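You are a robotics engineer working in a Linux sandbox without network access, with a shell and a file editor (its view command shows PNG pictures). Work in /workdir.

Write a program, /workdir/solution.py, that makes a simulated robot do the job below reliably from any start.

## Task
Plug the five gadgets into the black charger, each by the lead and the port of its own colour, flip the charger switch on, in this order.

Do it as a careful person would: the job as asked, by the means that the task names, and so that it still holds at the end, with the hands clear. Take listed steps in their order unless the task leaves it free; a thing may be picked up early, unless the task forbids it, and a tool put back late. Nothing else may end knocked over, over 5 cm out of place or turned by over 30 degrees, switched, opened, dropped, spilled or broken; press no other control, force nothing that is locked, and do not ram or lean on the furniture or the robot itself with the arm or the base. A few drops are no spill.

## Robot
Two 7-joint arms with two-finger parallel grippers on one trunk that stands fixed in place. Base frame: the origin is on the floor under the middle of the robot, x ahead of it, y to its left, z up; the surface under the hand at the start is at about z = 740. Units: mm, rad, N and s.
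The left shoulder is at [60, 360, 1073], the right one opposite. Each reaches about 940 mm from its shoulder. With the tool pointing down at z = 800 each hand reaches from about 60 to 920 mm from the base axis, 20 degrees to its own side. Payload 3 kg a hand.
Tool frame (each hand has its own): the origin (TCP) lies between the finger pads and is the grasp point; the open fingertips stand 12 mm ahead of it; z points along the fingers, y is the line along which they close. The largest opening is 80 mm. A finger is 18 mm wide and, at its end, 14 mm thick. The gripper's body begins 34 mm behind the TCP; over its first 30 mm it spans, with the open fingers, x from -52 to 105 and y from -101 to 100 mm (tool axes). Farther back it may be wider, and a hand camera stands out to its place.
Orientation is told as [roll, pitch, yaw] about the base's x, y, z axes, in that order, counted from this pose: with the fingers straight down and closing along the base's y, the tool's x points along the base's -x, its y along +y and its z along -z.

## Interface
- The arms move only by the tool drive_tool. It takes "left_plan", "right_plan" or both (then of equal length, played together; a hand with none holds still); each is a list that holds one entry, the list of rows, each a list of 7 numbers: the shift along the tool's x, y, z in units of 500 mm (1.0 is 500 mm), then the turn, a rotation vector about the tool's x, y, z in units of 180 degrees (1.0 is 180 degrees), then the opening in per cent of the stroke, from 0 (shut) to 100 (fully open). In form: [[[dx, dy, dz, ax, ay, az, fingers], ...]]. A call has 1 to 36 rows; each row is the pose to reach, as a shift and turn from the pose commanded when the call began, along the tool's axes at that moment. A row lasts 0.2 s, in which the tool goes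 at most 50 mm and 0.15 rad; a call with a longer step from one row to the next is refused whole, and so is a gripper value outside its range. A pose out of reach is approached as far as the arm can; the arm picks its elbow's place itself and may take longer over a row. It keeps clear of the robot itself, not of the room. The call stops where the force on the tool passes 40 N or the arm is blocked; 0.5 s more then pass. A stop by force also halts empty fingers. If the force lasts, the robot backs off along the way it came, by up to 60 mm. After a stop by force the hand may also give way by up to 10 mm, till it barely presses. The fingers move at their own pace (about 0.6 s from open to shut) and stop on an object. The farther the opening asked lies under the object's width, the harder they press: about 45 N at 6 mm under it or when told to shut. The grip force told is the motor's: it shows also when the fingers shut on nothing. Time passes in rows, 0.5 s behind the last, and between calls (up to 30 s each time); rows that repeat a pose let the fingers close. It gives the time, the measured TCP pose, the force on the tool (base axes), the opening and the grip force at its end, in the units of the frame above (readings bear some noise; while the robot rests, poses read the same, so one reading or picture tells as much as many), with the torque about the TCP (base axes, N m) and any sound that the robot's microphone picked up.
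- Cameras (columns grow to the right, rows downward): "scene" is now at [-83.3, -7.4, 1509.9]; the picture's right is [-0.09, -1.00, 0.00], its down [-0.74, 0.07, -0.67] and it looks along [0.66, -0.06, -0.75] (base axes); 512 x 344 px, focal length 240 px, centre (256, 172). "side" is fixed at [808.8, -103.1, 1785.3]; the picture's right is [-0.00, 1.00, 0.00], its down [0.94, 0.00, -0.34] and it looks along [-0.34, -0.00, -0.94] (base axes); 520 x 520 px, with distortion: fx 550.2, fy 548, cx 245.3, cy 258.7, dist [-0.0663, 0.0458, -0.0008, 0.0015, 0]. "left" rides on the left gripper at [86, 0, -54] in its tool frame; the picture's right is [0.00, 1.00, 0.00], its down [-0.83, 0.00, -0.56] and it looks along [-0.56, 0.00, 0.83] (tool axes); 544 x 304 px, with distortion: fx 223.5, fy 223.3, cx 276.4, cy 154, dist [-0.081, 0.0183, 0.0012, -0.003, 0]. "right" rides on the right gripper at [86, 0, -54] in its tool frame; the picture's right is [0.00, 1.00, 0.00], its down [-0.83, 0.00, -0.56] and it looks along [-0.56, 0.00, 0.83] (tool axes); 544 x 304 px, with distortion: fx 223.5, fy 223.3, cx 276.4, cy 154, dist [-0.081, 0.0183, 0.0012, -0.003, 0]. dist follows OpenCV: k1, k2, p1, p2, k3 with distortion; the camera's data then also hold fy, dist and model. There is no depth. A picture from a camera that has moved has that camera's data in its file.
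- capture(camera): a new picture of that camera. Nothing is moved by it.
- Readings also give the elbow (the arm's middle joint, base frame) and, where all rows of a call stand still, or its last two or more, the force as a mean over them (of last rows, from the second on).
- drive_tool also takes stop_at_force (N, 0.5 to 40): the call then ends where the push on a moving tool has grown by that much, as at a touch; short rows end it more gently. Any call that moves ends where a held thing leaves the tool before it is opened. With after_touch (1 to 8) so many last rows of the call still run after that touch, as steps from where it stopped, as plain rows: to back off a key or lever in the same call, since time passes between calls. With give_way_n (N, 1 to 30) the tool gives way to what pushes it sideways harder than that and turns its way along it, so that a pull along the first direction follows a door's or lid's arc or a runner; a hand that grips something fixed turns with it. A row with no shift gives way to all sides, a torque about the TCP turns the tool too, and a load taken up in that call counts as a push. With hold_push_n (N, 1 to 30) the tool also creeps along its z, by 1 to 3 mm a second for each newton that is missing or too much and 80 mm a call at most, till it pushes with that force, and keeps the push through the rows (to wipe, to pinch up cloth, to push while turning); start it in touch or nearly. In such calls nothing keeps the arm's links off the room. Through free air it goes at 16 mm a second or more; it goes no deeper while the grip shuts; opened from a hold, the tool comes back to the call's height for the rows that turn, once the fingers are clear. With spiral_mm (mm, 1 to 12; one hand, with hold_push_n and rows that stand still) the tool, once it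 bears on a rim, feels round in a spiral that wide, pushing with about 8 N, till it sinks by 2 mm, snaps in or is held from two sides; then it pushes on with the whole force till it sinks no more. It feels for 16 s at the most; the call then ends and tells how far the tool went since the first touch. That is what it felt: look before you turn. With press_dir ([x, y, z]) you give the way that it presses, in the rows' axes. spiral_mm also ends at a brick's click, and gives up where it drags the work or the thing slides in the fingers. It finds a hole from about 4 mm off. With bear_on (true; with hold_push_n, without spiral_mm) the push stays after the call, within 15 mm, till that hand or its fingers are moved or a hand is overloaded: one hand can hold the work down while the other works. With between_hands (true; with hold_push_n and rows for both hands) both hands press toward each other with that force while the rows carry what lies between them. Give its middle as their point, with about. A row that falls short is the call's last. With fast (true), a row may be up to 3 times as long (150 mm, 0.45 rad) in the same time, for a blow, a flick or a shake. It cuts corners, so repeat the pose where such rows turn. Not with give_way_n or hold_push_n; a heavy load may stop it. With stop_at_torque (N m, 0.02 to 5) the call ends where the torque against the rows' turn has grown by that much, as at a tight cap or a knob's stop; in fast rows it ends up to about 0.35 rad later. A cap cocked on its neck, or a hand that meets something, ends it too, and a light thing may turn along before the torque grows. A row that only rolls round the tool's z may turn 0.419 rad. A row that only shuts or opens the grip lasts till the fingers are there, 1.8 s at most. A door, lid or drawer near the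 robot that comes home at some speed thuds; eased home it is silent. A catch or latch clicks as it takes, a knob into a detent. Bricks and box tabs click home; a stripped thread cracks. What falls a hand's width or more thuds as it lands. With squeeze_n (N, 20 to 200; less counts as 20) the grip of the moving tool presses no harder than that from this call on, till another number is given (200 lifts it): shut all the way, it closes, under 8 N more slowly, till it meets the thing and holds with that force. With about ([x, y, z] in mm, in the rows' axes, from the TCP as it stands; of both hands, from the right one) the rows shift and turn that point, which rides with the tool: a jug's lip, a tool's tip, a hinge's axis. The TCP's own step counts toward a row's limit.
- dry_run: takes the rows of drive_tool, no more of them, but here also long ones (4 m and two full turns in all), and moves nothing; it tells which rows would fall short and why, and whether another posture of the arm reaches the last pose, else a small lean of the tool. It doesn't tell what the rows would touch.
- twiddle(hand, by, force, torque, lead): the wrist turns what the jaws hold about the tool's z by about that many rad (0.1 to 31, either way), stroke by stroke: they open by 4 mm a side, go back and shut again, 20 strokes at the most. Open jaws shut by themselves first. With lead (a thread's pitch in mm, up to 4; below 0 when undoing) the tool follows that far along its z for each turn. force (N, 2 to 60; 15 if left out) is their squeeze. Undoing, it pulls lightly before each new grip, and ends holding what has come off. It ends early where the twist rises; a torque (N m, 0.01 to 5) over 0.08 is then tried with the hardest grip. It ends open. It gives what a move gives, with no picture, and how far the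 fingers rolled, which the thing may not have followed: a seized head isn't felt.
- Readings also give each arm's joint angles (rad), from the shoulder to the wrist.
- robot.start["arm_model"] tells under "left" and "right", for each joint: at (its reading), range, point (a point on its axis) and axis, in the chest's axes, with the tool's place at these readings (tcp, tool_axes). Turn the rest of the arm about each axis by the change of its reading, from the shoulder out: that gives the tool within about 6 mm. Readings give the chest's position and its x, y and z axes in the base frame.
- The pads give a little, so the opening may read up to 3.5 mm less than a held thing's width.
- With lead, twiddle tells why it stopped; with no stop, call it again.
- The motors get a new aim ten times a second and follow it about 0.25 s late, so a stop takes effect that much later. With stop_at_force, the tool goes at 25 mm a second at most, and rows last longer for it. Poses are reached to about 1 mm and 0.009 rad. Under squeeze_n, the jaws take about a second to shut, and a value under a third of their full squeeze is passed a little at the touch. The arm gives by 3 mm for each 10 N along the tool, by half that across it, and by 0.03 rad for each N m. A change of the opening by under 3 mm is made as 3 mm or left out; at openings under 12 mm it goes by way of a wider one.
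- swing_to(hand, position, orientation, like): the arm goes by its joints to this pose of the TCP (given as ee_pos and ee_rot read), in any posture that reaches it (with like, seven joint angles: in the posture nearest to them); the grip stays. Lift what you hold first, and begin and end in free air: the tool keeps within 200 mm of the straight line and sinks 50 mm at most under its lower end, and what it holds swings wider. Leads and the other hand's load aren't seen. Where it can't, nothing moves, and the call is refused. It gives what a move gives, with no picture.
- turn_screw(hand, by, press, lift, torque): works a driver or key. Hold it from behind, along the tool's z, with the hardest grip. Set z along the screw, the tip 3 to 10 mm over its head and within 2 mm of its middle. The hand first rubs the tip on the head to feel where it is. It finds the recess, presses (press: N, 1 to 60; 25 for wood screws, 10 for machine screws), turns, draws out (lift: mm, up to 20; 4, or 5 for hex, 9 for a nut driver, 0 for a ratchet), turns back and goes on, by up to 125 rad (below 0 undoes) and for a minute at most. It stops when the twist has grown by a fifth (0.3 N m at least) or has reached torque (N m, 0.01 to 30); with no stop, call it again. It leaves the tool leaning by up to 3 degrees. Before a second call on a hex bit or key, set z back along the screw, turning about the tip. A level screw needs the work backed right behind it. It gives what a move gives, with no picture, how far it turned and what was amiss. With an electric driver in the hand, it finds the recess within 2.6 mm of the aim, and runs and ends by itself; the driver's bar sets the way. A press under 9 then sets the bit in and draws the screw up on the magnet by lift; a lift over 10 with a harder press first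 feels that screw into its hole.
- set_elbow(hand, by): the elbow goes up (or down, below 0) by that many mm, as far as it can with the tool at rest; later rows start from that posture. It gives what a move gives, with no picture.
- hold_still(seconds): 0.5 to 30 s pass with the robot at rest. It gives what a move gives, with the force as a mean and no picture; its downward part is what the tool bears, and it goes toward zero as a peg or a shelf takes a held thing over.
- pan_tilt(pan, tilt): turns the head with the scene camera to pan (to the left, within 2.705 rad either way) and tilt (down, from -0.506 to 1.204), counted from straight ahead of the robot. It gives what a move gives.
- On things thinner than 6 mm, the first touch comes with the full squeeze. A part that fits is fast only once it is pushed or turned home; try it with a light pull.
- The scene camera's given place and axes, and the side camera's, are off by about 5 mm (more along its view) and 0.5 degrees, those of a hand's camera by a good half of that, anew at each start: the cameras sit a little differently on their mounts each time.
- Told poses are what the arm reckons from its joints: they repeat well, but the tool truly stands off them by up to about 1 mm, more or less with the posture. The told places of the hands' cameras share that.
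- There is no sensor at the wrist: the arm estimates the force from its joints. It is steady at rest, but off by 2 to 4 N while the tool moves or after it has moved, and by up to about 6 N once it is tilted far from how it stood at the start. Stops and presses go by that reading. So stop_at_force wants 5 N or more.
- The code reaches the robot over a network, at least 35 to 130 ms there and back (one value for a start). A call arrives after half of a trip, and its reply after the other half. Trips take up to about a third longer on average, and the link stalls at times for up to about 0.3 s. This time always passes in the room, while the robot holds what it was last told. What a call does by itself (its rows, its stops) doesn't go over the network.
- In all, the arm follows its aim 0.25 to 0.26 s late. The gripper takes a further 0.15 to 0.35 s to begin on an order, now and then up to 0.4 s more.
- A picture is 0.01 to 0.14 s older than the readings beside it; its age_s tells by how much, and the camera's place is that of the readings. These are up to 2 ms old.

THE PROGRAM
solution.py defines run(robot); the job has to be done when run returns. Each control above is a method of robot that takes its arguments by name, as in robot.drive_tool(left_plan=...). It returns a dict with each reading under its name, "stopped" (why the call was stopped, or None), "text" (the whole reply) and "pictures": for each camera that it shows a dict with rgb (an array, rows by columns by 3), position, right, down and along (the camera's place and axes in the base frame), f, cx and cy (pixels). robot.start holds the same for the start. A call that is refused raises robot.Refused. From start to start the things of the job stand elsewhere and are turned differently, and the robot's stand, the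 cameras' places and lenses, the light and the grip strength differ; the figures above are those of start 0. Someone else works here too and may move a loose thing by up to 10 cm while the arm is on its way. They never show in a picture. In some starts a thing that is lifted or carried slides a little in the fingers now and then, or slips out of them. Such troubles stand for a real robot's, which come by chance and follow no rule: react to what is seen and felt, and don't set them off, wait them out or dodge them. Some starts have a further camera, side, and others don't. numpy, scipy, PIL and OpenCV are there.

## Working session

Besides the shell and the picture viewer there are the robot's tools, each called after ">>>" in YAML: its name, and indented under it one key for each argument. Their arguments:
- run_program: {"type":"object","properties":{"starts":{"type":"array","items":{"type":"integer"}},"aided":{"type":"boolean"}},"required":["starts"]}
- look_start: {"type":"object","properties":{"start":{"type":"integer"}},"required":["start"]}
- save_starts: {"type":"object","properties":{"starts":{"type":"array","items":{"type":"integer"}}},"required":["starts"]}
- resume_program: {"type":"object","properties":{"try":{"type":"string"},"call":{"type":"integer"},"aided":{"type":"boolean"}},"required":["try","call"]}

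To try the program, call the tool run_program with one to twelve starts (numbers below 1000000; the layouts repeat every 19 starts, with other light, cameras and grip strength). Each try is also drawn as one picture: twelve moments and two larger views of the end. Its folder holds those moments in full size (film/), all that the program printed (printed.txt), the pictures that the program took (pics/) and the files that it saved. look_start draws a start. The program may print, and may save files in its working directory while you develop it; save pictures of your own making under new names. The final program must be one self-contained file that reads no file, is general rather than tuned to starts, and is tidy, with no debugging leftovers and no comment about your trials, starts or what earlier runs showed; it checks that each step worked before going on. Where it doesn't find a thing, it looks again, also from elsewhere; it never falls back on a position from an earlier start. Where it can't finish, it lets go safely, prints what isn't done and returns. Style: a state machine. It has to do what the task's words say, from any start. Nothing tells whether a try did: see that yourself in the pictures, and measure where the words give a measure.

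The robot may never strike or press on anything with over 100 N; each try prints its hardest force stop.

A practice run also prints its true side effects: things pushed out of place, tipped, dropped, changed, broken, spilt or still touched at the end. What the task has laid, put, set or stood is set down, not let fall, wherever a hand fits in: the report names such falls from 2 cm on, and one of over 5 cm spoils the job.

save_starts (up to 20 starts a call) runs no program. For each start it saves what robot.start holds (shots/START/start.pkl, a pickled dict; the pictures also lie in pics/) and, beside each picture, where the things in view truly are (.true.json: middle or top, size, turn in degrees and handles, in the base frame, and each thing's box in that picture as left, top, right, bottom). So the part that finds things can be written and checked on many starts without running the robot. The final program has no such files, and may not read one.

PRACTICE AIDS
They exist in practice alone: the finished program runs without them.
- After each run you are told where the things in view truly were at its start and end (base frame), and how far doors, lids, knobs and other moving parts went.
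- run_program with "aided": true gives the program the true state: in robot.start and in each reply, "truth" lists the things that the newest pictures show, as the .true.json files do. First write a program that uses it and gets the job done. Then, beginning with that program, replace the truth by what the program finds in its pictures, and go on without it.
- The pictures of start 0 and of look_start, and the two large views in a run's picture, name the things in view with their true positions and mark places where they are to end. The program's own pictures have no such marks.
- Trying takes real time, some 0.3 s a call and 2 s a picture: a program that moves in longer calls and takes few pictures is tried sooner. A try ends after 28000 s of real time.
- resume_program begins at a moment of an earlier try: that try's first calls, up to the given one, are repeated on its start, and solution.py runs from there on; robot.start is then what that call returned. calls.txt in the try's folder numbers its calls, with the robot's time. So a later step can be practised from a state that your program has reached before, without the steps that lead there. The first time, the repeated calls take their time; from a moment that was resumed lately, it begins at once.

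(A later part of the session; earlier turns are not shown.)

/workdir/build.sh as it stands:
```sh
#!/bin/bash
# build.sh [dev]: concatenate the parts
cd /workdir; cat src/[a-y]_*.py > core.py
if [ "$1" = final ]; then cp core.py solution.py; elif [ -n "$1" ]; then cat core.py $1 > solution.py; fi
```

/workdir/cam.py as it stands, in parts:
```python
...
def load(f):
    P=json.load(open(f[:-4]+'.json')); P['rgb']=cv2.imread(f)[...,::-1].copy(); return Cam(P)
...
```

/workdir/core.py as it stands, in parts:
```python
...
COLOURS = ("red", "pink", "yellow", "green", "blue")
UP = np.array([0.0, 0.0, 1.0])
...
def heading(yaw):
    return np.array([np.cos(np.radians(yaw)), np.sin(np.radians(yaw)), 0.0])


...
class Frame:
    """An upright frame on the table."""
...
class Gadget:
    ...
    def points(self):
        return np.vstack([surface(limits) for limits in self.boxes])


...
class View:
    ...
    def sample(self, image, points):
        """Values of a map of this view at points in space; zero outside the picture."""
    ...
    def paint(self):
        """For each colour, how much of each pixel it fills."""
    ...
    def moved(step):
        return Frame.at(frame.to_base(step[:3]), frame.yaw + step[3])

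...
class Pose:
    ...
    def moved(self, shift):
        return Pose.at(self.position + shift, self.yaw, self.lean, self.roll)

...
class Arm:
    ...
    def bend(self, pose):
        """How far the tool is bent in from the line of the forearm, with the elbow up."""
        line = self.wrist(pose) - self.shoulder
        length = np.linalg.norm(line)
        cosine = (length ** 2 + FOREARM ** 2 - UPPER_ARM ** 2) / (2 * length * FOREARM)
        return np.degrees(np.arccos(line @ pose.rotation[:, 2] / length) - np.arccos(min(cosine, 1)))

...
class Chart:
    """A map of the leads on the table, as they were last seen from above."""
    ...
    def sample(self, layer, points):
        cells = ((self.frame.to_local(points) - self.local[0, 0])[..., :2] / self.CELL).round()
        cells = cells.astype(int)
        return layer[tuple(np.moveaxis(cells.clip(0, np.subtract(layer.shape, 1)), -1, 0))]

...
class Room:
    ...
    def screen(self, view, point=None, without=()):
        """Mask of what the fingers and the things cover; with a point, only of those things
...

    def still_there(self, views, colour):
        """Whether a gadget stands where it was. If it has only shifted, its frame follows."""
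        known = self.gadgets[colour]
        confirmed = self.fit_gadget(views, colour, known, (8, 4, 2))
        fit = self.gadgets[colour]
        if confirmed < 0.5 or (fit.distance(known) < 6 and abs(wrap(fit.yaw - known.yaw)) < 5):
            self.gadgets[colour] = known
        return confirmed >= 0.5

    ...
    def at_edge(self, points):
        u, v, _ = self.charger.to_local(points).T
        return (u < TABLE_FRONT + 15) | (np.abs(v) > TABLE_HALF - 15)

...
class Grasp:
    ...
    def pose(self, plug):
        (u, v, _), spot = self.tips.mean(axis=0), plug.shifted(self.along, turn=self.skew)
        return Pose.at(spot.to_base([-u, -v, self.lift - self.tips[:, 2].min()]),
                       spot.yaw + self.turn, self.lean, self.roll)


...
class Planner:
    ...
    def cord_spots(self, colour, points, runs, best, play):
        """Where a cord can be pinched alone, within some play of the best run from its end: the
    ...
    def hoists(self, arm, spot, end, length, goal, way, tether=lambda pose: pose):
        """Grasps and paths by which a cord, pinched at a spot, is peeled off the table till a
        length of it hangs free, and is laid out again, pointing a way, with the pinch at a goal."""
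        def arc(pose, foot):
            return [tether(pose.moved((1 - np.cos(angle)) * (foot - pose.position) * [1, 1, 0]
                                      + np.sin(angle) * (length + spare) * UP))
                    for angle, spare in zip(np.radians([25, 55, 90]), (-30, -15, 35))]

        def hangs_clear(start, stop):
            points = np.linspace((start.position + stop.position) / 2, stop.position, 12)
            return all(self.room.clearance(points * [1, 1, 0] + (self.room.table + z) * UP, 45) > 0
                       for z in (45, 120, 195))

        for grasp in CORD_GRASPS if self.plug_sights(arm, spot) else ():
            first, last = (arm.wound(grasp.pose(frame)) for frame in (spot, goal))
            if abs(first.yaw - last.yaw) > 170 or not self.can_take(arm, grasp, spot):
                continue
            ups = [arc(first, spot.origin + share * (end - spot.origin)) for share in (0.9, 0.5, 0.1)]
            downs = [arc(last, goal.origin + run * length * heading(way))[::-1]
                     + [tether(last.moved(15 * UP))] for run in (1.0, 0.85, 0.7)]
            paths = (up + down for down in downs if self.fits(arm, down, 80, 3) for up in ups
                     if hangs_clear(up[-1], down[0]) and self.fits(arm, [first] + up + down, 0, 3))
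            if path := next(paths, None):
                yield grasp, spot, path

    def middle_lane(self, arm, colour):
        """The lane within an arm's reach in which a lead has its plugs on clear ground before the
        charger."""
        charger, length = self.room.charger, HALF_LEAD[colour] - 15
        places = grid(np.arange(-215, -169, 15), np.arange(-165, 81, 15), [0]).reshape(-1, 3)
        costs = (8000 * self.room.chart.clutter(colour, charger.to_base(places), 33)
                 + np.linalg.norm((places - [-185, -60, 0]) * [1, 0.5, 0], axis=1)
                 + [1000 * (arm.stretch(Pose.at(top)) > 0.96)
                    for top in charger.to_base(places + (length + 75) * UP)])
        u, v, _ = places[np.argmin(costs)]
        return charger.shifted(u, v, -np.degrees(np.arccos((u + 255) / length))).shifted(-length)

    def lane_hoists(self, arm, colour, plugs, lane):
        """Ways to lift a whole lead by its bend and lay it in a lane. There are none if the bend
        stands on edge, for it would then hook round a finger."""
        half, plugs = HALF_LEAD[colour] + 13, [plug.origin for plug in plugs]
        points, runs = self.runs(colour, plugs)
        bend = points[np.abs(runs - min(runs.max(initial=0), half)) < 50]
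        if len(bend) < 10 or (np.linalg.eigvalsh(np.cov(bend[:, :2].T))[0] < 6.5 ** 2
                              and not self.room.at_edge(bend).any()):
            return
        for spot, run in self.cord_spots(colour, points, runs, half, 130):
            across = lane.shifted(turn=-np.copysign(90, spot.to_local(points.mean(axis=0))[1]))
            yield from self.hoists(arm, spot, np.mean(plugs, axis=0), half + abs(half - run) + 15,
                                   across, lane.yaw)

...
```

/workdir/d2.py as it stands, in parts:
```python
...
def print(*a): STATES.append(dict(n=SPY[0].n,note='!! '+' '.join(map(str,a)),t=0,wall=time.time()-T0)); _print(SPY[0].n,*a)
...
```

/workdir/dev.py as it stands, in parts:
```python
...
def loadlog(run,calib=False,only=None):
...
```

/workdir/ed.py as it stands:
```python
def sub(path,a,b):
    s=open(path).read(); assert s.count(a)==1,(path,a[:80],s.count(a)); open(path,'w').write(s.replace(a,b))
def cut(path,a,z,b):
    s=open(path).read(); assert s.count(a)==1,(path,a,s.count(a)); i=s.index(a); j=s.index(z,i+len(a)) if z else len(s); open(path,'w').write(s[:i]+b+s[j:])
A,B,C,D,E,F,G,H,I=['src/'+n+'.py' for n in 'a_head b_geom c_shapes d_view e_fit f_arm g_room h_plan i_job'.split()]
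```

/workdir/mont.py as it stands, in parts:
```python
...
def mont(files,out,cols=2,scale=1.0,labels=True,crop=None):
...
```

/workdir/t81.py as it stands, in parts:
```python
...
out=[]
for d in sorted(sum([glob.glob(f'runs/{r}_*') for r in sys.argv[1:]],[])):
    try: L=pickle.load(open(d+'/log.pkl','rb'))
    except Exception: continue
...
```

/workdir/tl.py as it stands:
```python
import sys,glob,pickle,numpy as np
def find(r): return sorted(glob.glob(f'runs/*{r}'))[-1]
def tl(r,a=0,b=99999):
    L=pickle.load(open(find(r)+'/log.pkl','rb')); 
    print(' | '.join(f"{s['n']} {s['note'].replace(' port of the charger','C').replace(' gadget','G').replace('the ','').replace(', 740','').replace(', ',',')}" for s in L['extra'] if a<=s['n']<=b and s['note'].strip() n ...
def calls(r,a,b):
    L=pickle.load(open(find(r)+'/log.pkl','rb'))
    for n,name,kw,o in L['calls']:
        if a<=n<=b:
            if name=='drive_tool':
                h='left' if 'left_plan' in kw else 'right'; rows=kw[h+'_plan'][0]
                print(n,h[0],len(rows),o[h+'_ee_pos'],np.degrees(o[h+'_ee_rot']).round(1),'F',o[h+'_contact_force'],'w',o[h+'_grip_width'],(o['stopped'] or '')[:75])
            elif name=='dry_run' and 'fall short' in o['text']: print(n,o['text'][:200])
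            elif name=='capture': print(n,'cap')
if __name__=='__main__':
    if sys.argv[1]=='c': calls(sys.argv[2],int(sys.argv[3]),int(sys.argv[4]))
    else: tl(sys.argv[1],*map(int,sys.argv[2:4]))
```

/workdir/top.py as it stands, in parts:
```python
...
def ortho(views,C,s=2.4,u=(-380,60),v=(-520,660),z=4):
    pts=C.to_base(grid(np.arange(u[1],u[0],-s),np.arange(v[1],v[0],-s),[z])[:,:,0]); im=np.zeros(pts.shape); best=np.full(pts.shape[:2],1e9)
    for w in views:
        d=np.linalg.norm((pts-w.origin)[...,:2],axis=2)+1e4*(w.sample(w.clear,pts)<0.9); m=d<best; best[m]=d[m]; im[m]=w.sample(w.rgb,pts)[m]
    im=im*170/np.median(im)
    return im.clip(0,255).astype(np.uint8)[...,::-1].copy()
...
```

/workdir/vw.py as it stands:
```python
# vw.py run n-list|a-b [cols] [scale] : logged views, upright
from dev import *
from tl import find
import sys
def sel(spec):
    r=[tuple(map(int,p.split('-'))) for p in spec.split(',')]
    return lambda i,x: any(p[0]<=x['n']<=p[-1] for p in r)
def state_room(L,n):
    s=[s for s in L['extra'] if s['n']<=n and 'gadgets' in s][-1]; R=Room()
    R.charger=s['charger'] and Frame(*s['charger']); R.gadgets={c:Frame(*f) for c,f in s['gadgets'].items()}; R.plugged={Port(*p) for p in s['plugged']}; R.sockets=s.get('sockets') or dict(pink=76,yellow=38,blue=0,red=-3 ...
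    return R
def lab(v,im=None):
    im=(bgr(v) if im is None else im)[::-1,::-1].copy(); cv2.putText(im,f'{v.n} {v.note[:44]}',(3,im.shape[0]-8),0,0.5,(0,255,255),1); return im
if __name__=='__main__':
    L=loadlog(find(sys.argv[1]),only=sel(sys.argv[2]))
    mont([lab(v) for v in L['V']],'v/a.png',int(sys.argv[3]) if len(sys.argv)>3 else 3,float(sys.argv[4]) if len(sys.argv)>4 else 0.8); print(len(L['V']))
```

>>> run_program:
  starts: [1045,1048,1050,1053,1055,1056]

```text
start 1045: the program crashed; ended at 280 s after 184 calls; force stops 1, the hardest at 40 N; side effects: none; picture: runs/028_start1045/film.png
truly, at the start (base frame, mm): green lead middle [464.0, 207.0, 742.0]; green plug middle [389.0, 91.0, 746.0], turned -114.0 degrees; green plug middle [427.0, 74.0, 746.0], turned -141.0 degrees; red lead middle [559.0, 144.0, 743.0]; red plug middle [475.0, 4.0, 746.0], turned 163.0 degrees; red plug middle [510.0, -11.0, 746.0], turned -156.0 degrees; yellow lead middle [592.0, 23.0, 744.0]; yellow plug middle [591.0, -109.0, 746.0], turned -167.0 degrees; yellow plug middle [632.0, -106.0, 746.0], turned 178.0 degrees; blue lead middle [436.0, -293.0, 742.0]; blue plug middle [430.0, -145.0, 746.0], turned 44.0 degrees; blue plug middle [472.0, -150.0, 746.0], turned 70.0 degrees; pink lead middle [519.0, -335.0, 742.0]; pink plug middle [512.0, -212.0, 746.0], turned 58.0 degrees; pink plug middle [554.0, -216.0, 746.0], turned 52.0 degrees; charger switch middle [707.0, -120.0, 797.0], turned to -9.0 degrees (shut -9.0, open 9.0)
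truly, at the end (base frame, mm): green lead middle [464.0, 517.0, 742.0]; green plug middle [608.0, 495.0, 746.0], turned 102.0 degrees; green plug middle [587.0, 555.0, 746.0], turned -1.0 degrees; red lead middle [436.0, 403.0, 747.0]; red plug middle [594.0, 399.0, 746.0], turned 96.0 degrees; red plug middle [588.0, 451.0, 746.0], turned 96.0 degrees; yellow lead middle [600.0, 134.0, 753.0]; yellow plug middle [587.0, 1.0, 746.0], turned 173.0 degrees; yellow plug middle [610.0, 7.0, 746.0], turned -177.0 degrees; blue lead middle [436.0, -293.0, 742.0]; blue plug middle [430.0, -145.0, 746.0], turned 44.0 degrees; blue plug middle [472.0, -150.0, 746.0], turned 70.0 degrees; pink lead middle [519.0, -335.0, 742.0]; pink plug middle [512.0, -212.0, 746.0], turned 58.0 degrees; pink plug middle [554.0, -216.0, 746.0], turned 52.0 degrees; charger switch middle [707.0, -120.0, 797.0], turned to -9.0 degrees (shut -9.0, open 9.0)
truly, parts that move: charger switch turns from -9 (shut) to 9 (open) degrees: -9 at the start, -9 to -9 on the way, -9 at the end
177 The fingers didn't get the yellow plug alone.
Traceback (most recent call last):
  File "solution.py", line 2278, in run
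    try: Job(spy).run()
         ~~~~~~~~~~~~^^
  File "solution.py", line 1621, in run
    state = state()
  File "solution.py", line 2268, in g
    return f(self,*a)
  File "solution.py", line 2032, in tow
    self.hoist(colour, partial(self.plan.end_hoists, port=port, end=end, turn=turn))
    ~~~~~~~~~~^^^^^^^^^^^^^^^^^^^^^^^^^^^^^^^^^^^^^^^^^^^^^^^^^^^^^^^^^^^^^^^^^^^^^^
  File "solution.py", line 1912, in hoist
    arm, (_, spot, _) = next(((arm, way) for arm in arms for way in ways(arm)), (None, [None] * 3))
                        ~~~~^^^^^^^^^^^^^^^^^^^^^^^^^^^^^^^^^^^^^^^^^^^^^^^^^^^^^^^^^^^^^^^^^^^^^^^
  File "solution.py", line 1912, in <genexpr>
    arm, (_, spot, _) = next(((arm, way) for arm in arms for way in ways(arm)), (None, [None] * 3))
                                                                    ~~~~^^^^^
  File "solution.py", line 1559, in end_hoists
    places = list(itertools.islice(self.resting_places(port, end, 100), 0, 40, 8))
  File "solution.py", line 1431, in resting_places
    + 0.25 * np.linalg.norm(places - room.frame(port).origin, axis=1))
                                     ~~~~~~~~~~^^^^^^
  File "solution.py", line 964, in frame
    return self.charger.shifted(dv=self.sockets[port.colour])
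                                   ~~~~~~~~~~~~^^^^^^^^^^^^^
KeyError: 'yellow'

start 1048: the program ran to its end; ended at 1423 s after 836 calls; force stops 0; side effects: none; picture: runs/028_start1048/film.png
truly, at the start (base frame, mm): green lead middle [420.0, 155.0, 742.0]; green plug middle [375.0, 24.0, 746.0], turned -100.0 degrees; green plug middle [417.0, 16.0, 746.0], turned -127.0 degrees; red lead middle [512.0, 284.0, 742.0]; red plug middle [450.0, 133.0, 746.0], turned -150.0 degrees; red plug middle [491.0, 122.0, 746.0], turned -91.0 degrees; yellow lead middle [585.0, 206.0, 742.0]; yellow plug middle [579.0, 76.0, 746.0], turned -120.0 degrees; yellow plug middle [621.0, 75.0, 746.0], turned 164.0 degrees; blue lead middle [405.0, -236.0, 742.0]; blue plug middle [438.0, -92.0, 746.0], turned 29.0 degrees; blue plug middle [477.0, -107.0, 746.0], turned 55.0 degrees; pink lead middle [557.0, -171.0, 742.0]; pink plug middle [562.0, -48.0, 746.0], turned 53.0 degrees; pink plug middle [603.0, -57.0, 746.0], turned 47.0 degrees; charger switch middle [707.0, -70.0, 797.0], turned to -9.0 degrees (shut -9.0, open 9.0)
truly, at the end (base frame, mm): green lead middle [454.0, 446.0, 742.0]; green plug middle [564.0, 421.0, 746.0], turned -59.0 degrees; green plug middle [607.0, 496.0, 746.0], turned -177.0 degrees; red lead middle [487.0, 562.0, 742.0]; red plug middle [647.0, 546.0, 746.0], turned -45.0 degrees; red plug middle [646.0, 605.0, 746.0], turned 65.0 degrees; yellow lead middle [444.0, 363.0, 745.0]; yellow plug middle [595.0, 372.0, 746.0], turned -84.0 degrees; yellow plug middle [529.0, 425.0, 746.0], turned 6.0 degrees; blue lead middle [491.0, -221.0, 744.0]; blue plug middle [565.0, -131.0, 746.0], turned 75.0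 degrees; blue plug middle [587.0, -95.0, 746.0], turned 77.0 degrees; pink lead middle [436.0, -30.0, 742.0]; pink plug middle [540.0, 52.0, 746.0], turned -106.0 degrees; pink plug middle [553.0, -17.0, 746.0], turned 3.0 degrees; charger switch middle [707.0, -70.0, 797.0], turned to -9.0 degrees (shut -9.0, open 9.0)
truly, parts that move: charger switch turns from -9 (shut) to 9 (open) degrees: -9 at the start, -9 to -9 on the way, -9 at the end
836 Not done: the blue gadget has no plug in it; the blue port of the charger has no plug in it; the pink gadget has no plug in it; the pink port of the charger has no plug in it; the yellow port of the charger has no plug in it; the yellow gadget has no plug in it; the green port of the charger has no plug in it; the green gadget has no plug in it; the red port of the charger has no plug in it; the red gadget has no plug in it; the charger isn't switched on.

start 1050: the program ran to its end; ended at 1424 s after 856 calls; force stops 2, the hardest at 40 N; side effects: none; picture: runs/028_start1050/film.png
truly, at the start (base frame, mm): green lead middle [409.0, 245.0, 742.0]; green plug middle [359.0, 116.0, 746.0], turned 80.0 degrees; green plug middle [400.0, 107.0, 746.0], turned -128.0 degrees; red lead middle [414.0, 160.0, 744.0]; red plug middle [430.0, 1.0, 746.0], turned -159.0 degrees; red plug middle [470.0, 11.0, 746.0], turned -99.0 degrees; yellow lead middle [517.0, 142.0, 742.0]; yellow plug middle [519.0, 9.0, 746.0], turned -100.0 degrees; yellow plug middle [561.0, 16.0, 746.0], turned -107.0 degrees; blue lead middle [384.0, -229.0, 742.0]; blue plug middle [422.0, -86.0, 746.0], turned 27.0 degrees; blue plug middle [461.0, -102.0, 746.0], turned 54.0 degrees; pink lead middle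 [584.0, -221.0, 742.0]; pink plug middle [508.0, -123.0, 746.0], turned 93.0 degrees; pink plug middle [545.0, -104.0, 746.0], turned 87.0 degrees; charger switch middle [707.0, -70.0, 797.0], turned to -9.0 degrees (shut -9.0, open 9.0)
truly, at the end (base frame, mm): green lead middle [447.0, 364.0, 745.0]; green plug middle [570.0, 362.0, 746.0], turned -74.0 degrees; green plug middle [583.0, 422.0, 746.0], turned -77.0 degrees; red lead middle [467.0, 565.0, 743.0]; red plug middle [647.0, 551.0, 746.0], turned -23.0 degrees; red plug middle [600.0, 597.0, 746.0], turned -37.0 degrees; yellow lead middle [451.0, 470.0, 742.0]; yellow plug middle [588.0, 461.0, 746.0], turned 126.0 degrees; yellow plug middle [573.0, 515.0, 746.0], turned -23.0 degrees; blue lead middle [441.0, -222.0, 745.0]; blue plug middle [566.0, -96.0, 746.0], turned 61.0 degrees; blue plug middle [488.0, -127.0, 746.0], turned 1.0 degrees; pink lead middle [445.0, -21.0, 742.0]; pink plug middle [547.0, 44.0, 746.0], turned -63.0 degrees; pink plug middle [563.0, 16.0, 746.0], turned 88.0 degrees; charger switch middle [707.0, -70.0, 797.0], turned to -9.0 degrees (shut -9.0, open 9.0)
truly, parts that move: charger switch turns from -9 (shut) to 9 (open) degrees: -9 at the start, -9 to -9 on the way, -9 at the end
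856 Not done: the blue gadget has no plug in it; the blue port of the charger has no plug in it; the pink gadget has no plug in it; the pink port of the charger has no plug in it; the yellow port of the charger has no plug in it; the yellow gadget has no plug in it; the green port of the charger has no plug in it; the green gadget has no plug in it; the red port of the charger has no plug in it; the red gadget has no plug in it; the charger isn't switched on.

start 1053: the program ran to its end; ended at 1198 s after 750 calls; force stops 0; side effects: none; picture: runs/028_start1053/film.png
truly, at the start (base frame, mm): green lead middle [458.0, 305.0, 742.0]; green plug middle [445.0, 168.0, 746.0], turned -86.0 degrees; green plug middle [487.0, 170.0, 746.0], turned -113.0 degrees; red lead middle [585.0, 352.0, 742.0]; red plug middle [569.0, 190.0, 746.0], turned -134.0 degrees; red plug middle [611.0, 191.0, 746.0], turned -74.0 degrees; yellow lead middle [695.0, 201.0, 742.0]; yellow plug middle [645.0, 85.0, 746.0], turned -116.0 degrees; yellow plug middle [682.0, 65.0, 746.0], turned 111.0 degrees; blue lead middle [494.0, -87.0, 742.0]; blue plug middle [529.0, 57.0, 746.0], turned 28.0 degrees; blue plug middle [568.0, 41.0, 746.0], turned 55.0 degrees; pink lead middle [689.0, -236.0, 742.0]; pink plug middle [617.0, -141.0, 746.0], turned 111.0 degrees; pink plug middle [651.0, -116.0, 746.0], turned -108.0 degrees; charger switch middle [807.0, -20.0, 797.0], turned to -9.0 degrees (shut -9.0, open 9.0)
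truly, at the end (base frame, mm): green lead middle [553.0, 526.0, 744.0]; green plug middle [708.0, 518.0, 746.0], turned -106.0 degrees; green plug middle [664.0, 561.0, 746.0], turned -11.0 degrees; red lead middle [535.0, 596.0, 748.0]; red plug middle [676.0, 592.0, 746.0], turned 148.0 degrees; red plug middle [695.0, 661.0, 746.0], turned 106.0 degrees; yellow lead middle [446.0, 388.0, 733.0]; yellow plug middle [558.0, 399.0, 746.0], turned 94.0 degrees; yellow plug middle [572.0, 366.0, 746.0], turned 85.0 degrees; blue lead middle [537.0, -177.0, 747.0]; blue plug middle [654.0, -97.0, 746.0], turned 151.0 degrees; blue plug middle [622.0, -60.0, 746.0], turned -20.0 degrees; pink lead middle [534.0, 24.0, 742.0]; pink plug middle [617.0, 109.0, 746.0], turned -17.0 degrees; pink plug middle [659.0, 56.0, 746.0], turned 138.0 degrees; charger switch middle [807.0, -20.0, 797.0], turned to -9.0 degrees (shut -9.0, open 9.0)
truly, parts that move: charger switch turns from -9 (shut) to 9 (open) degrees: -9 at the start, -9 to -9 on the way, -9 at the end
648 unhooked yellow 12
697 unhooked yellow 5
750 Not done: the blue gadget has no plug in it; the blue port of the charger has no plug in it; the pink gadget has no plug in it; the pink port of the charger has no plug in it; the yellow port of the charger has no plug in it; the yellow gadget has no plug in it; the green port of the charger has no plug in it; the green gadget has no plug in it; the red port of the charger has no plug in it; the red gadget has no plug in it; the charger isn't switched on.

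start 1055: the program crashed; ended at 245 s after 170 calls; force stops 0; side effects: charge yellow lead a is still touched; picture: runs/028_start1055/film.png
truly, at the start (base frame, mm): green lead middle [453.0, 301.0, 742.0]; green plug middle [477.0, 165.0, 746.0], turned -145.0 degrees; green plug middle [517.0, 178.0, 746.0], turned -135.0 degrees; red lead middle [672.0, 433.0, 743.0]; red plug middle [635.0, 275.0, 746.0], turned -146.0 degrees; red plug middle [675.0, 270.0, 746.0], turned -49.0 degrees; yellow lead middle [662.0, 335.0, 743.0]; yellow plug middle [656.0, 201.0, 746.0], turned -173.0 degrees; yellow plug middle [698.0, 207.0, 746.0], turned 166.0 degrees; blue lead middle [472.0, -97.0, 742.0]; blue plug middle [536.0, 37.0, 746.0], turned 32.0 degrees; blue plug middle [571.0, 14.0, 746.0], turned 80.0 degrees; pink lead middle [583.0, -59.0, 742.0]; pink plug middle [624.0, 58.0, 746.0], turned 35.0 degrees; pink plug middle [661.0, 37.0, 746.0], turned 27.0 degrees; charger switch middle [807.0, 30.0, 797.0], turned to -9.0 degrees (shut -9.0, open 9.0)
truly, at the end (base frame, mm): green lead middle [516.0, 677.0, 749.0]; green plug middle [674.0, 649.0, 746.0], turned -98.0 degrees; green plug middle [610.0, 709.0, 746.0], turned -111.0 degrees; red lead middle [674.0, 432.0, 744.0]; red plug middle [634.0, 274.0, 748.0], turned -92.0 degrees; red plug middle [675.0, 270.0, 746.0], turned 77.0 degrees; yellow lead middle [661.0, 342.0, 751.0]; yellow plug middle [657.0, 214.0, 791.0], turned -167.0 degrees; yellow plug middle [698.0, 215.0, 746.0], turned -78.0 degrees; blue lead middle [472.0, -97.0, 742.0]; blue plug middle [536.0, 37.0, 746.0], turned 32.0 degrees; blue plug middle [571.0, 14.0, 746.0], turned 80.0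 degrees; pink lead middle [583.0, -59.0, 742.0]; pink plug middle [624.0, 58.0, 746.0], turned 35.0 degrees; pink plug middle [661.0, 37.0, 746.0], turned 27.0 degrees; charger switch middle [807.0, 30.0, 797.0], turned to -9.0 degrees (shut -9.0, open 9.0)
truly, parts that move: charger switch turns from -9 (shut) to 9 (open) degrees: -9 at the start, -9 to -9 on the way, -9 at the end
Traceback (most recent call last):
  File "solution.py", line 2278, in run
    try: Job(spy).run()
         ~~~~~~~~~~~~^^
  File "solution.py", line 1621, in run
    state = state()
  File "solution.py", line 2268, in g
    return f(self,*a)
  File "solution.py", line 2070, in lay
    place = plan.resting_place(arm, grasp, plug, port)
  File "solution.py", line 1449, in resting_place
    return next((place for place in self.resting_places(port, plug.origin, LAYING_RUN)
  File "solution.py", line 1449, in <genexpr>
    return next((place for place in self.resting_places(port, plug.origin, LAYING_RUN)
                                    ~~~~~~~~~~~~~~~~~~~^^^^^^^^^^^^^^^^^^^^^^^^^^^^^^^
  File "solution.py", line 1431, in resting_places
    + 0.25 * np.linalg.norm(places - room.frame(port).origin, axis=1))
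                                     ~~~~~~~~~~^^^^^^
  File "solution.py", line 964, in frame
    return self.charger.shifted(dv=self.sockets[port.colour])
                                   ~~~~~~~~~~~~^^^^^^^^^^^^^
KeyError: 'yellow'

start 1056: the program ran to its end; ended at 1195 s after 717 calls; force stops 1, the hardest at 40 N; side effects: none; picture: runs/028_start1056/film.png
truly, at the start (base frame, mm): green lead middle [486.0, 77.0, 746.0]; green plug middle [426.0, -44.0, 746.0], turned -104.0 degrees; green plug middle [466.0, -55.0, 746.0], turned -104.0 degrees; red lead middle [442.0, 181.0, 742.0]; red plug middle [488.0, 25.0, 746.0], turned -78.0 degrees; red plug middle [527.0, 42.0, 746.0], turned 41.0 degrees; yellow lead middle [645.0, 112.0, 742.0]; yellow plug middle [643.0, -6.0, 746.0], turned -85.0 degrees; yellow plug middle [683.0, -17.0, 746.0], turned 167.0 degrees; blue lead middle [592.0, -169.0, 742.0]; blue plug middle [553.0, -26.0, 746.0], turned -91.0 degrees; blue plug middle [595.0, -22.0, 746.0], turned 143.0 degrees; pink lead middle [612.0, -272.0, 743.0]; pink plug middle [592.0, -153.0, 746.0], turned 80.0 degrees; pink plug middle [632.0, -148.0, 746.0], turned -3.0 degrees; charger switch middle [757.0, -120.0, 797.0], turned to -9.0 degrees (shut -9.0, open 9.0)
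truly, at the end (base frame, mm): green lead middle [493.0, 411.0, 744.0]; green plug middle [625.0, 396.0, 746.0], turned -27.0 degrees; green plug middle [626.0, 462.0, 746.0], turned 148.0 degrees; red lead middle [497.0, 343.0, 745.0]; red plug middle [630.0, 374.0, 746.0], turned -26.0 degrees; red plug middle [664.0, 416.0, 746.0], turned 40.0 degrees; yellow lead middle [501.0, 533.0, 742.0]; yellow plug middle [624.0, 505.0, 746.0], turned 13.0 degrees; yellow plug middle [615.0, 559.0, 746.0], turned 28.0 degrees; blue lead middle [466.0, -285.0, 751.0]; blue plug middle [495.0, -186.0, 746.0], turned 140.0 degrees; blue plug middle [574.0, -146.0, 746.0], turned 109.0 degrees; pink lead middle [487.0, -84.0, 742.0]; pink plug middle [574.0, 11.0, 746.0], turned -61.0 degrees; pink plug middle [609.0, -60.0, 746.0], turned -23.0 degrees; charger switch middle [757.0, -120.0, 797.0], turned to -9.0 degrees (shut -9.0, open 9.0)
truly, parts that move: charger switch turns from -9 (shut) to 9 (open) degrees: -9 at the start, -9 to -9 on the way, -9 at the end
717 Not done: the blue gadget has no plug in it; the blue port of the charger has no plug in it; the pink gadget has no plug in it; the pink port of the charger has no plug in it; the yellow port of the charger has no plug in it; the yellow gadget has no plug in it; the green port of the charger has no plug in it; the green gadget has no plug in it; the red port of the charger has no plug in it; the red gadget has no plug in it; the charger isn't switched on.
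```

```bash
cd /workdir && cat > t82.py <<'E'
from top import *
rows={}
for d in sorted(sum([glob.glob(f'runs/{r}_*') for r in sys.argv[1:]],[])):
    L=pickle.load(open(d+'/log.pkl','rb')); B=[s for s in L['extra'] if s['note'].startswith('bench')]
    N=[[v['n'] for v in L['views'] if v['n']>s['n']][:2] for s in B]; del L
    L=loadlog(d,only=lambda i,x:any(x['n'] in ns for ns in N)); prev=None
    for s,ns in zip(B,N):
        w=s['note'].split(None,5); im=ortho([v for v in L['V'] if v.n in ns],Frame(*s['lane']),s=2.2,u=(-110,330),v=(-130,130))
        cv2.putText(im,f"{w[2]}{w[3]} {w[5] if w[4]=='1' else 'MISS'}",(1,12),0,0.38,(0,0,0) if w[4]=='1' else (0,0,255),1); cv2.putText(im,f"{d[-2:]}:{s['n']}",(1,195),0,0.38,(0,0,255),1)
        if w[3]!='0': key=w[2]; rows.setdefault(key,[]).append((int(w[3]),im)); off=int(w[3])
        else: rows.setdefault(key+'2',[]).append((off,im))
n=max(map(len,rows.values())); ims=[]
for k in sorted(rows):
    r=[x[1] for x in sorted(rows[k],key=lambda x:x[0])]; ims+=r+[r[0]*0]*(n-len(r))
mont(ims,'v/a.png',n,1.0)
E
timeout 500 python t82.py 028
```

```text
(no output)
```

View /workdir/v/a.png

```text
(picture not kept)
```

```bash
cd /workdir && python - <<'E'
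from ed import *
cut(H,'''        def arc(pose, foot):''','''        def hangs_clear''','''        def arc(pose, foot):
            return [tether(pose.moved((1 - np.cos(angle)) * (foot - pose.position) * [1, 1, 0]
                                      + np.sin(angle) * (length + spare) * UP))
                    for angle, spare in zip(np.radians([25, 55, 90]), (-30, -15, 35))]

        def slope(pose, run):
            return [tether(pose.moved(out * heading(way) + height * UP))
                    for out, height in ((run, length + 35), (run, length - 10), (0, 15))]

''')
sub(H,'''            downs = [arc(last, goal.origin + run * length * heading(way))[::-1]
                     + [tether(last.moved(15 * UP))] for run in (1.0, 0.85, 0.7)]
''','''            downs = [slope(last, share * length) for share in (1.0, 0.85, 0.7, 0.55)]
''')
sub(H,'''length of it hangs free, and is laid out again, pointing a way, with the pinch at a goal."""''',
'''length of it hangs free, and is laid out again, pointing a way, with the pinch at a goal.
        On an even slope down, no strand gets slack enough to curl."""''')
sub(H,"HALF_LEAD[colour] - 15","HALF_LEAD[colour] - 8")
cut(H,'''        bend = points[np.abs(runs - min''','''            across = lane''','''        bend, at_edge = points[np.abs(runs - half) < 50, :2], self.room.at_edge(points).any()
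        if len(plugs) == 2 and len(bend) >= 10 and not at_edge and (
                np.linalg.eigvalsh(np.cov(bend.T)) < np.square([6.5, 21])).all():
            return
        for spot, run in self.cord_spots(colour, points, runs, half, 130 if at_edge else 175):
''')
sub(H,"stands on edge, for it would then hook round a finger.","stands on edge, for the lead would then come down twisted.")
sub(G,'''    def still_there(self''','''    def astray(self, views, colour):
        """Whether a patch of a gadget's colour, far bigger than a plug, shows among the leads."""
        patches = [cv2.erode(view.paint[colour] * ~self.screen(view), np.ones((15, 15))) for view in views]
        return any(view.sample(patch, self.chart.points + 40 * UP).max() > 0.6
                   for view, patch in zip(views, patches))

    def still_there(self''')
E
./build.sh; cat > t83.py <<'E'
from vw import *
res=[];ims=[]
for d in sorted(sum([glob.glob(f'runs/{r}_*') for r in sys.argv[1:]],[])):
    try: L=loadlog(d,only=lambda i,x:x['note'].startswith(('choose','sort')))
    except Exception: continue
    ch=None
    while L['V']:
        v=L['V'].pop(0); R=state_room(L,v.n); R.chart=ch=ch or Chart(R.charger); sc=~R.screen(v)
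        for c in COLOURS:
            m=v.sample(cv2.erode(v.paint[c]*sc,np.ones((15,15))),ch.points+40*UP).max()
            if m>0.25: res.append((round(float(m),2),d[-4:],v.n,c))
print(sorted(res,reverse=True))
E
(timeout 570 python t83.py 024 023 > o0.txt &  timeout 570 python t83.py 022 021 > o1.txt; wait); cat o0.txt o1.txt | cut -c1-1500; python vw.py 028_start1053 636-648,690-697 3 0.9
```

```text
[(1.0, '1051', 656, 'pink'), (1.0, '1048', 702, 'red'), (1.0, '1048', 575, 'green'), (1.0, '1047', 532, 'red'), (1.0, '1046', 780, 'red'), (0.98, '1051', 659, 'pink'), (0.96, '1046', 888, 'red'), (0.82, '1059', 655, 'yellow'), (0.81, '1059', 275, 'yellow'), (0.81, '1046', 780, 'green'), (0.77, '1059', 550, 'yellow'), (0.73, '1051', 1182, 'yellow'), (0.7, '1051', 1498, 'yellow'), (0.69, '1059', 486, 'yellow'), (0.68, '1059', 365, 'yellow'), (0.68, '1058', 515, 'red'), (0.68, '1051', 1319, 'yellow'), (0.67, '1058', 458, 'red'), (0.65, '1052', 358, 'yellow'), (0.64, '1051', 1582, 'yellow'), (0.64, '1038', 168, 'green'), (0.63, '1058', 260, 'red'), (0.62, '1038', 190, 'green'), (0.61, '1054', 576, 'yellow'), (0.61, '1051', 1161, 'yellow'), (0.6, '1059', 634, 'yellow'), (0.6, '1051', 1476, 'yellow'), (0.6, '1047', 243, 'green'), (0.59, '1058', 497, 'red'), (0.59, '1038', 252, 'green'), (0.57, '1037', 295, 'green'), (0.56, '1054', 599, 'yellow'), (0.56, '1037', 251, 'green'), (0.55, '1059', 523, 'yellow'), (0.54, '1058', 215, 'red'), (0.53, '1058', 421, 'red'), (0.53, '1058', 193, 'red'), (0.52, '1058', 235, 'red'), (0.52, '1051', 1468, 'yellow'), (0.51, '1052', 267, 'yellow'), (0.5, '1051', 1406, 'yellow'), (0.49, '1058', 479, 'red'), (0.49, '1056', 251, 'green'), (0.49, '1052', 264, 'yellow'), (0.49, '1047', 269, 'green'), (0.49, '1038', 447, 'green'), (0.49, '1037', 223,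 'green'), (0.48, '1052', 308, 'yellow'), (0.48, '1051', 1258, 'yellow'), (0.47, '1051', 1531, 'yellow'), (0.4
[(0.76, '1044', 393, 'yellow'), (0.76, '1044', 227, 'yellow'), (0.75, '1044', 253, 'yellow'), (0.73, '1044', 345, 'yellow'), (0.7, '1044', 331, 'yellow'), (0.69, '1044', 419, 'yellow'), (0.69, '1044', 208, 'yellow'), (0.67, '1044', 529, 'yellow'), (0.67, '1044', 284, 'yellow'), (0.67, '1021', 262, 'yellow'), (0.65, '1044', 371, 'yellow'), (0.64, '1044', 307, 'yellow'), (0.62, '1028', 669, 'red'), (0.6, '1044', 629, 'yellow'), (0.6, '1021', 216, 'yellow'), (0.55, '1012', 770, 'red'), (0.52, '1043', 652, 'red'), (0.51, '1021', 602, 'yellow'), (0.51, '1021', 400, 'yellow'), (0.5, '1043', 567, 'red'), (0.49, '1021', 285, 'yellow'), (0.47, '1043', 439, 'red'), (0.47, '1028', 581, 'red'), (0.47, '1012', 181, 'yellow'), (0.45, '1036', 192, 'yellow'), (0.45, '1011', 375, 'green'), (0.44, '1044', 576, 'yellow'), (0.43, '1021', 242, 'yellow'), (0.42, '1015', 184, 'yellow'), (0.39, '1033', 189, 'yellow'), (0.37, '1011', 272, 'green'), (0.36, '1044', 199, 'yellow'), (0.36, '1012', 479, 'red'), (0.35, '1015', 161, 'yellow'), (0.32, '1007', 494, 'red'), (0.31, '1044', 656, 'yellow'), (0.31, '1043', 478, 'red'), (0.3, '1044', 430, 'yellow'), (0.3, '1022', 564, 'green'), (0.3, '1007', 296, 'red'), (0.29, '1044', 471, 'yellow'), (0.27, '1013', 566, 'green'), (0.26, '1033', 475, 'yellow'), (0.26, '1029', 264, 'green'), (0.26, '1011', 225, 'green'), (0.25, '1036', 255, 'yellow'), (0.25, '1035', 468, 'red')]
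5
```

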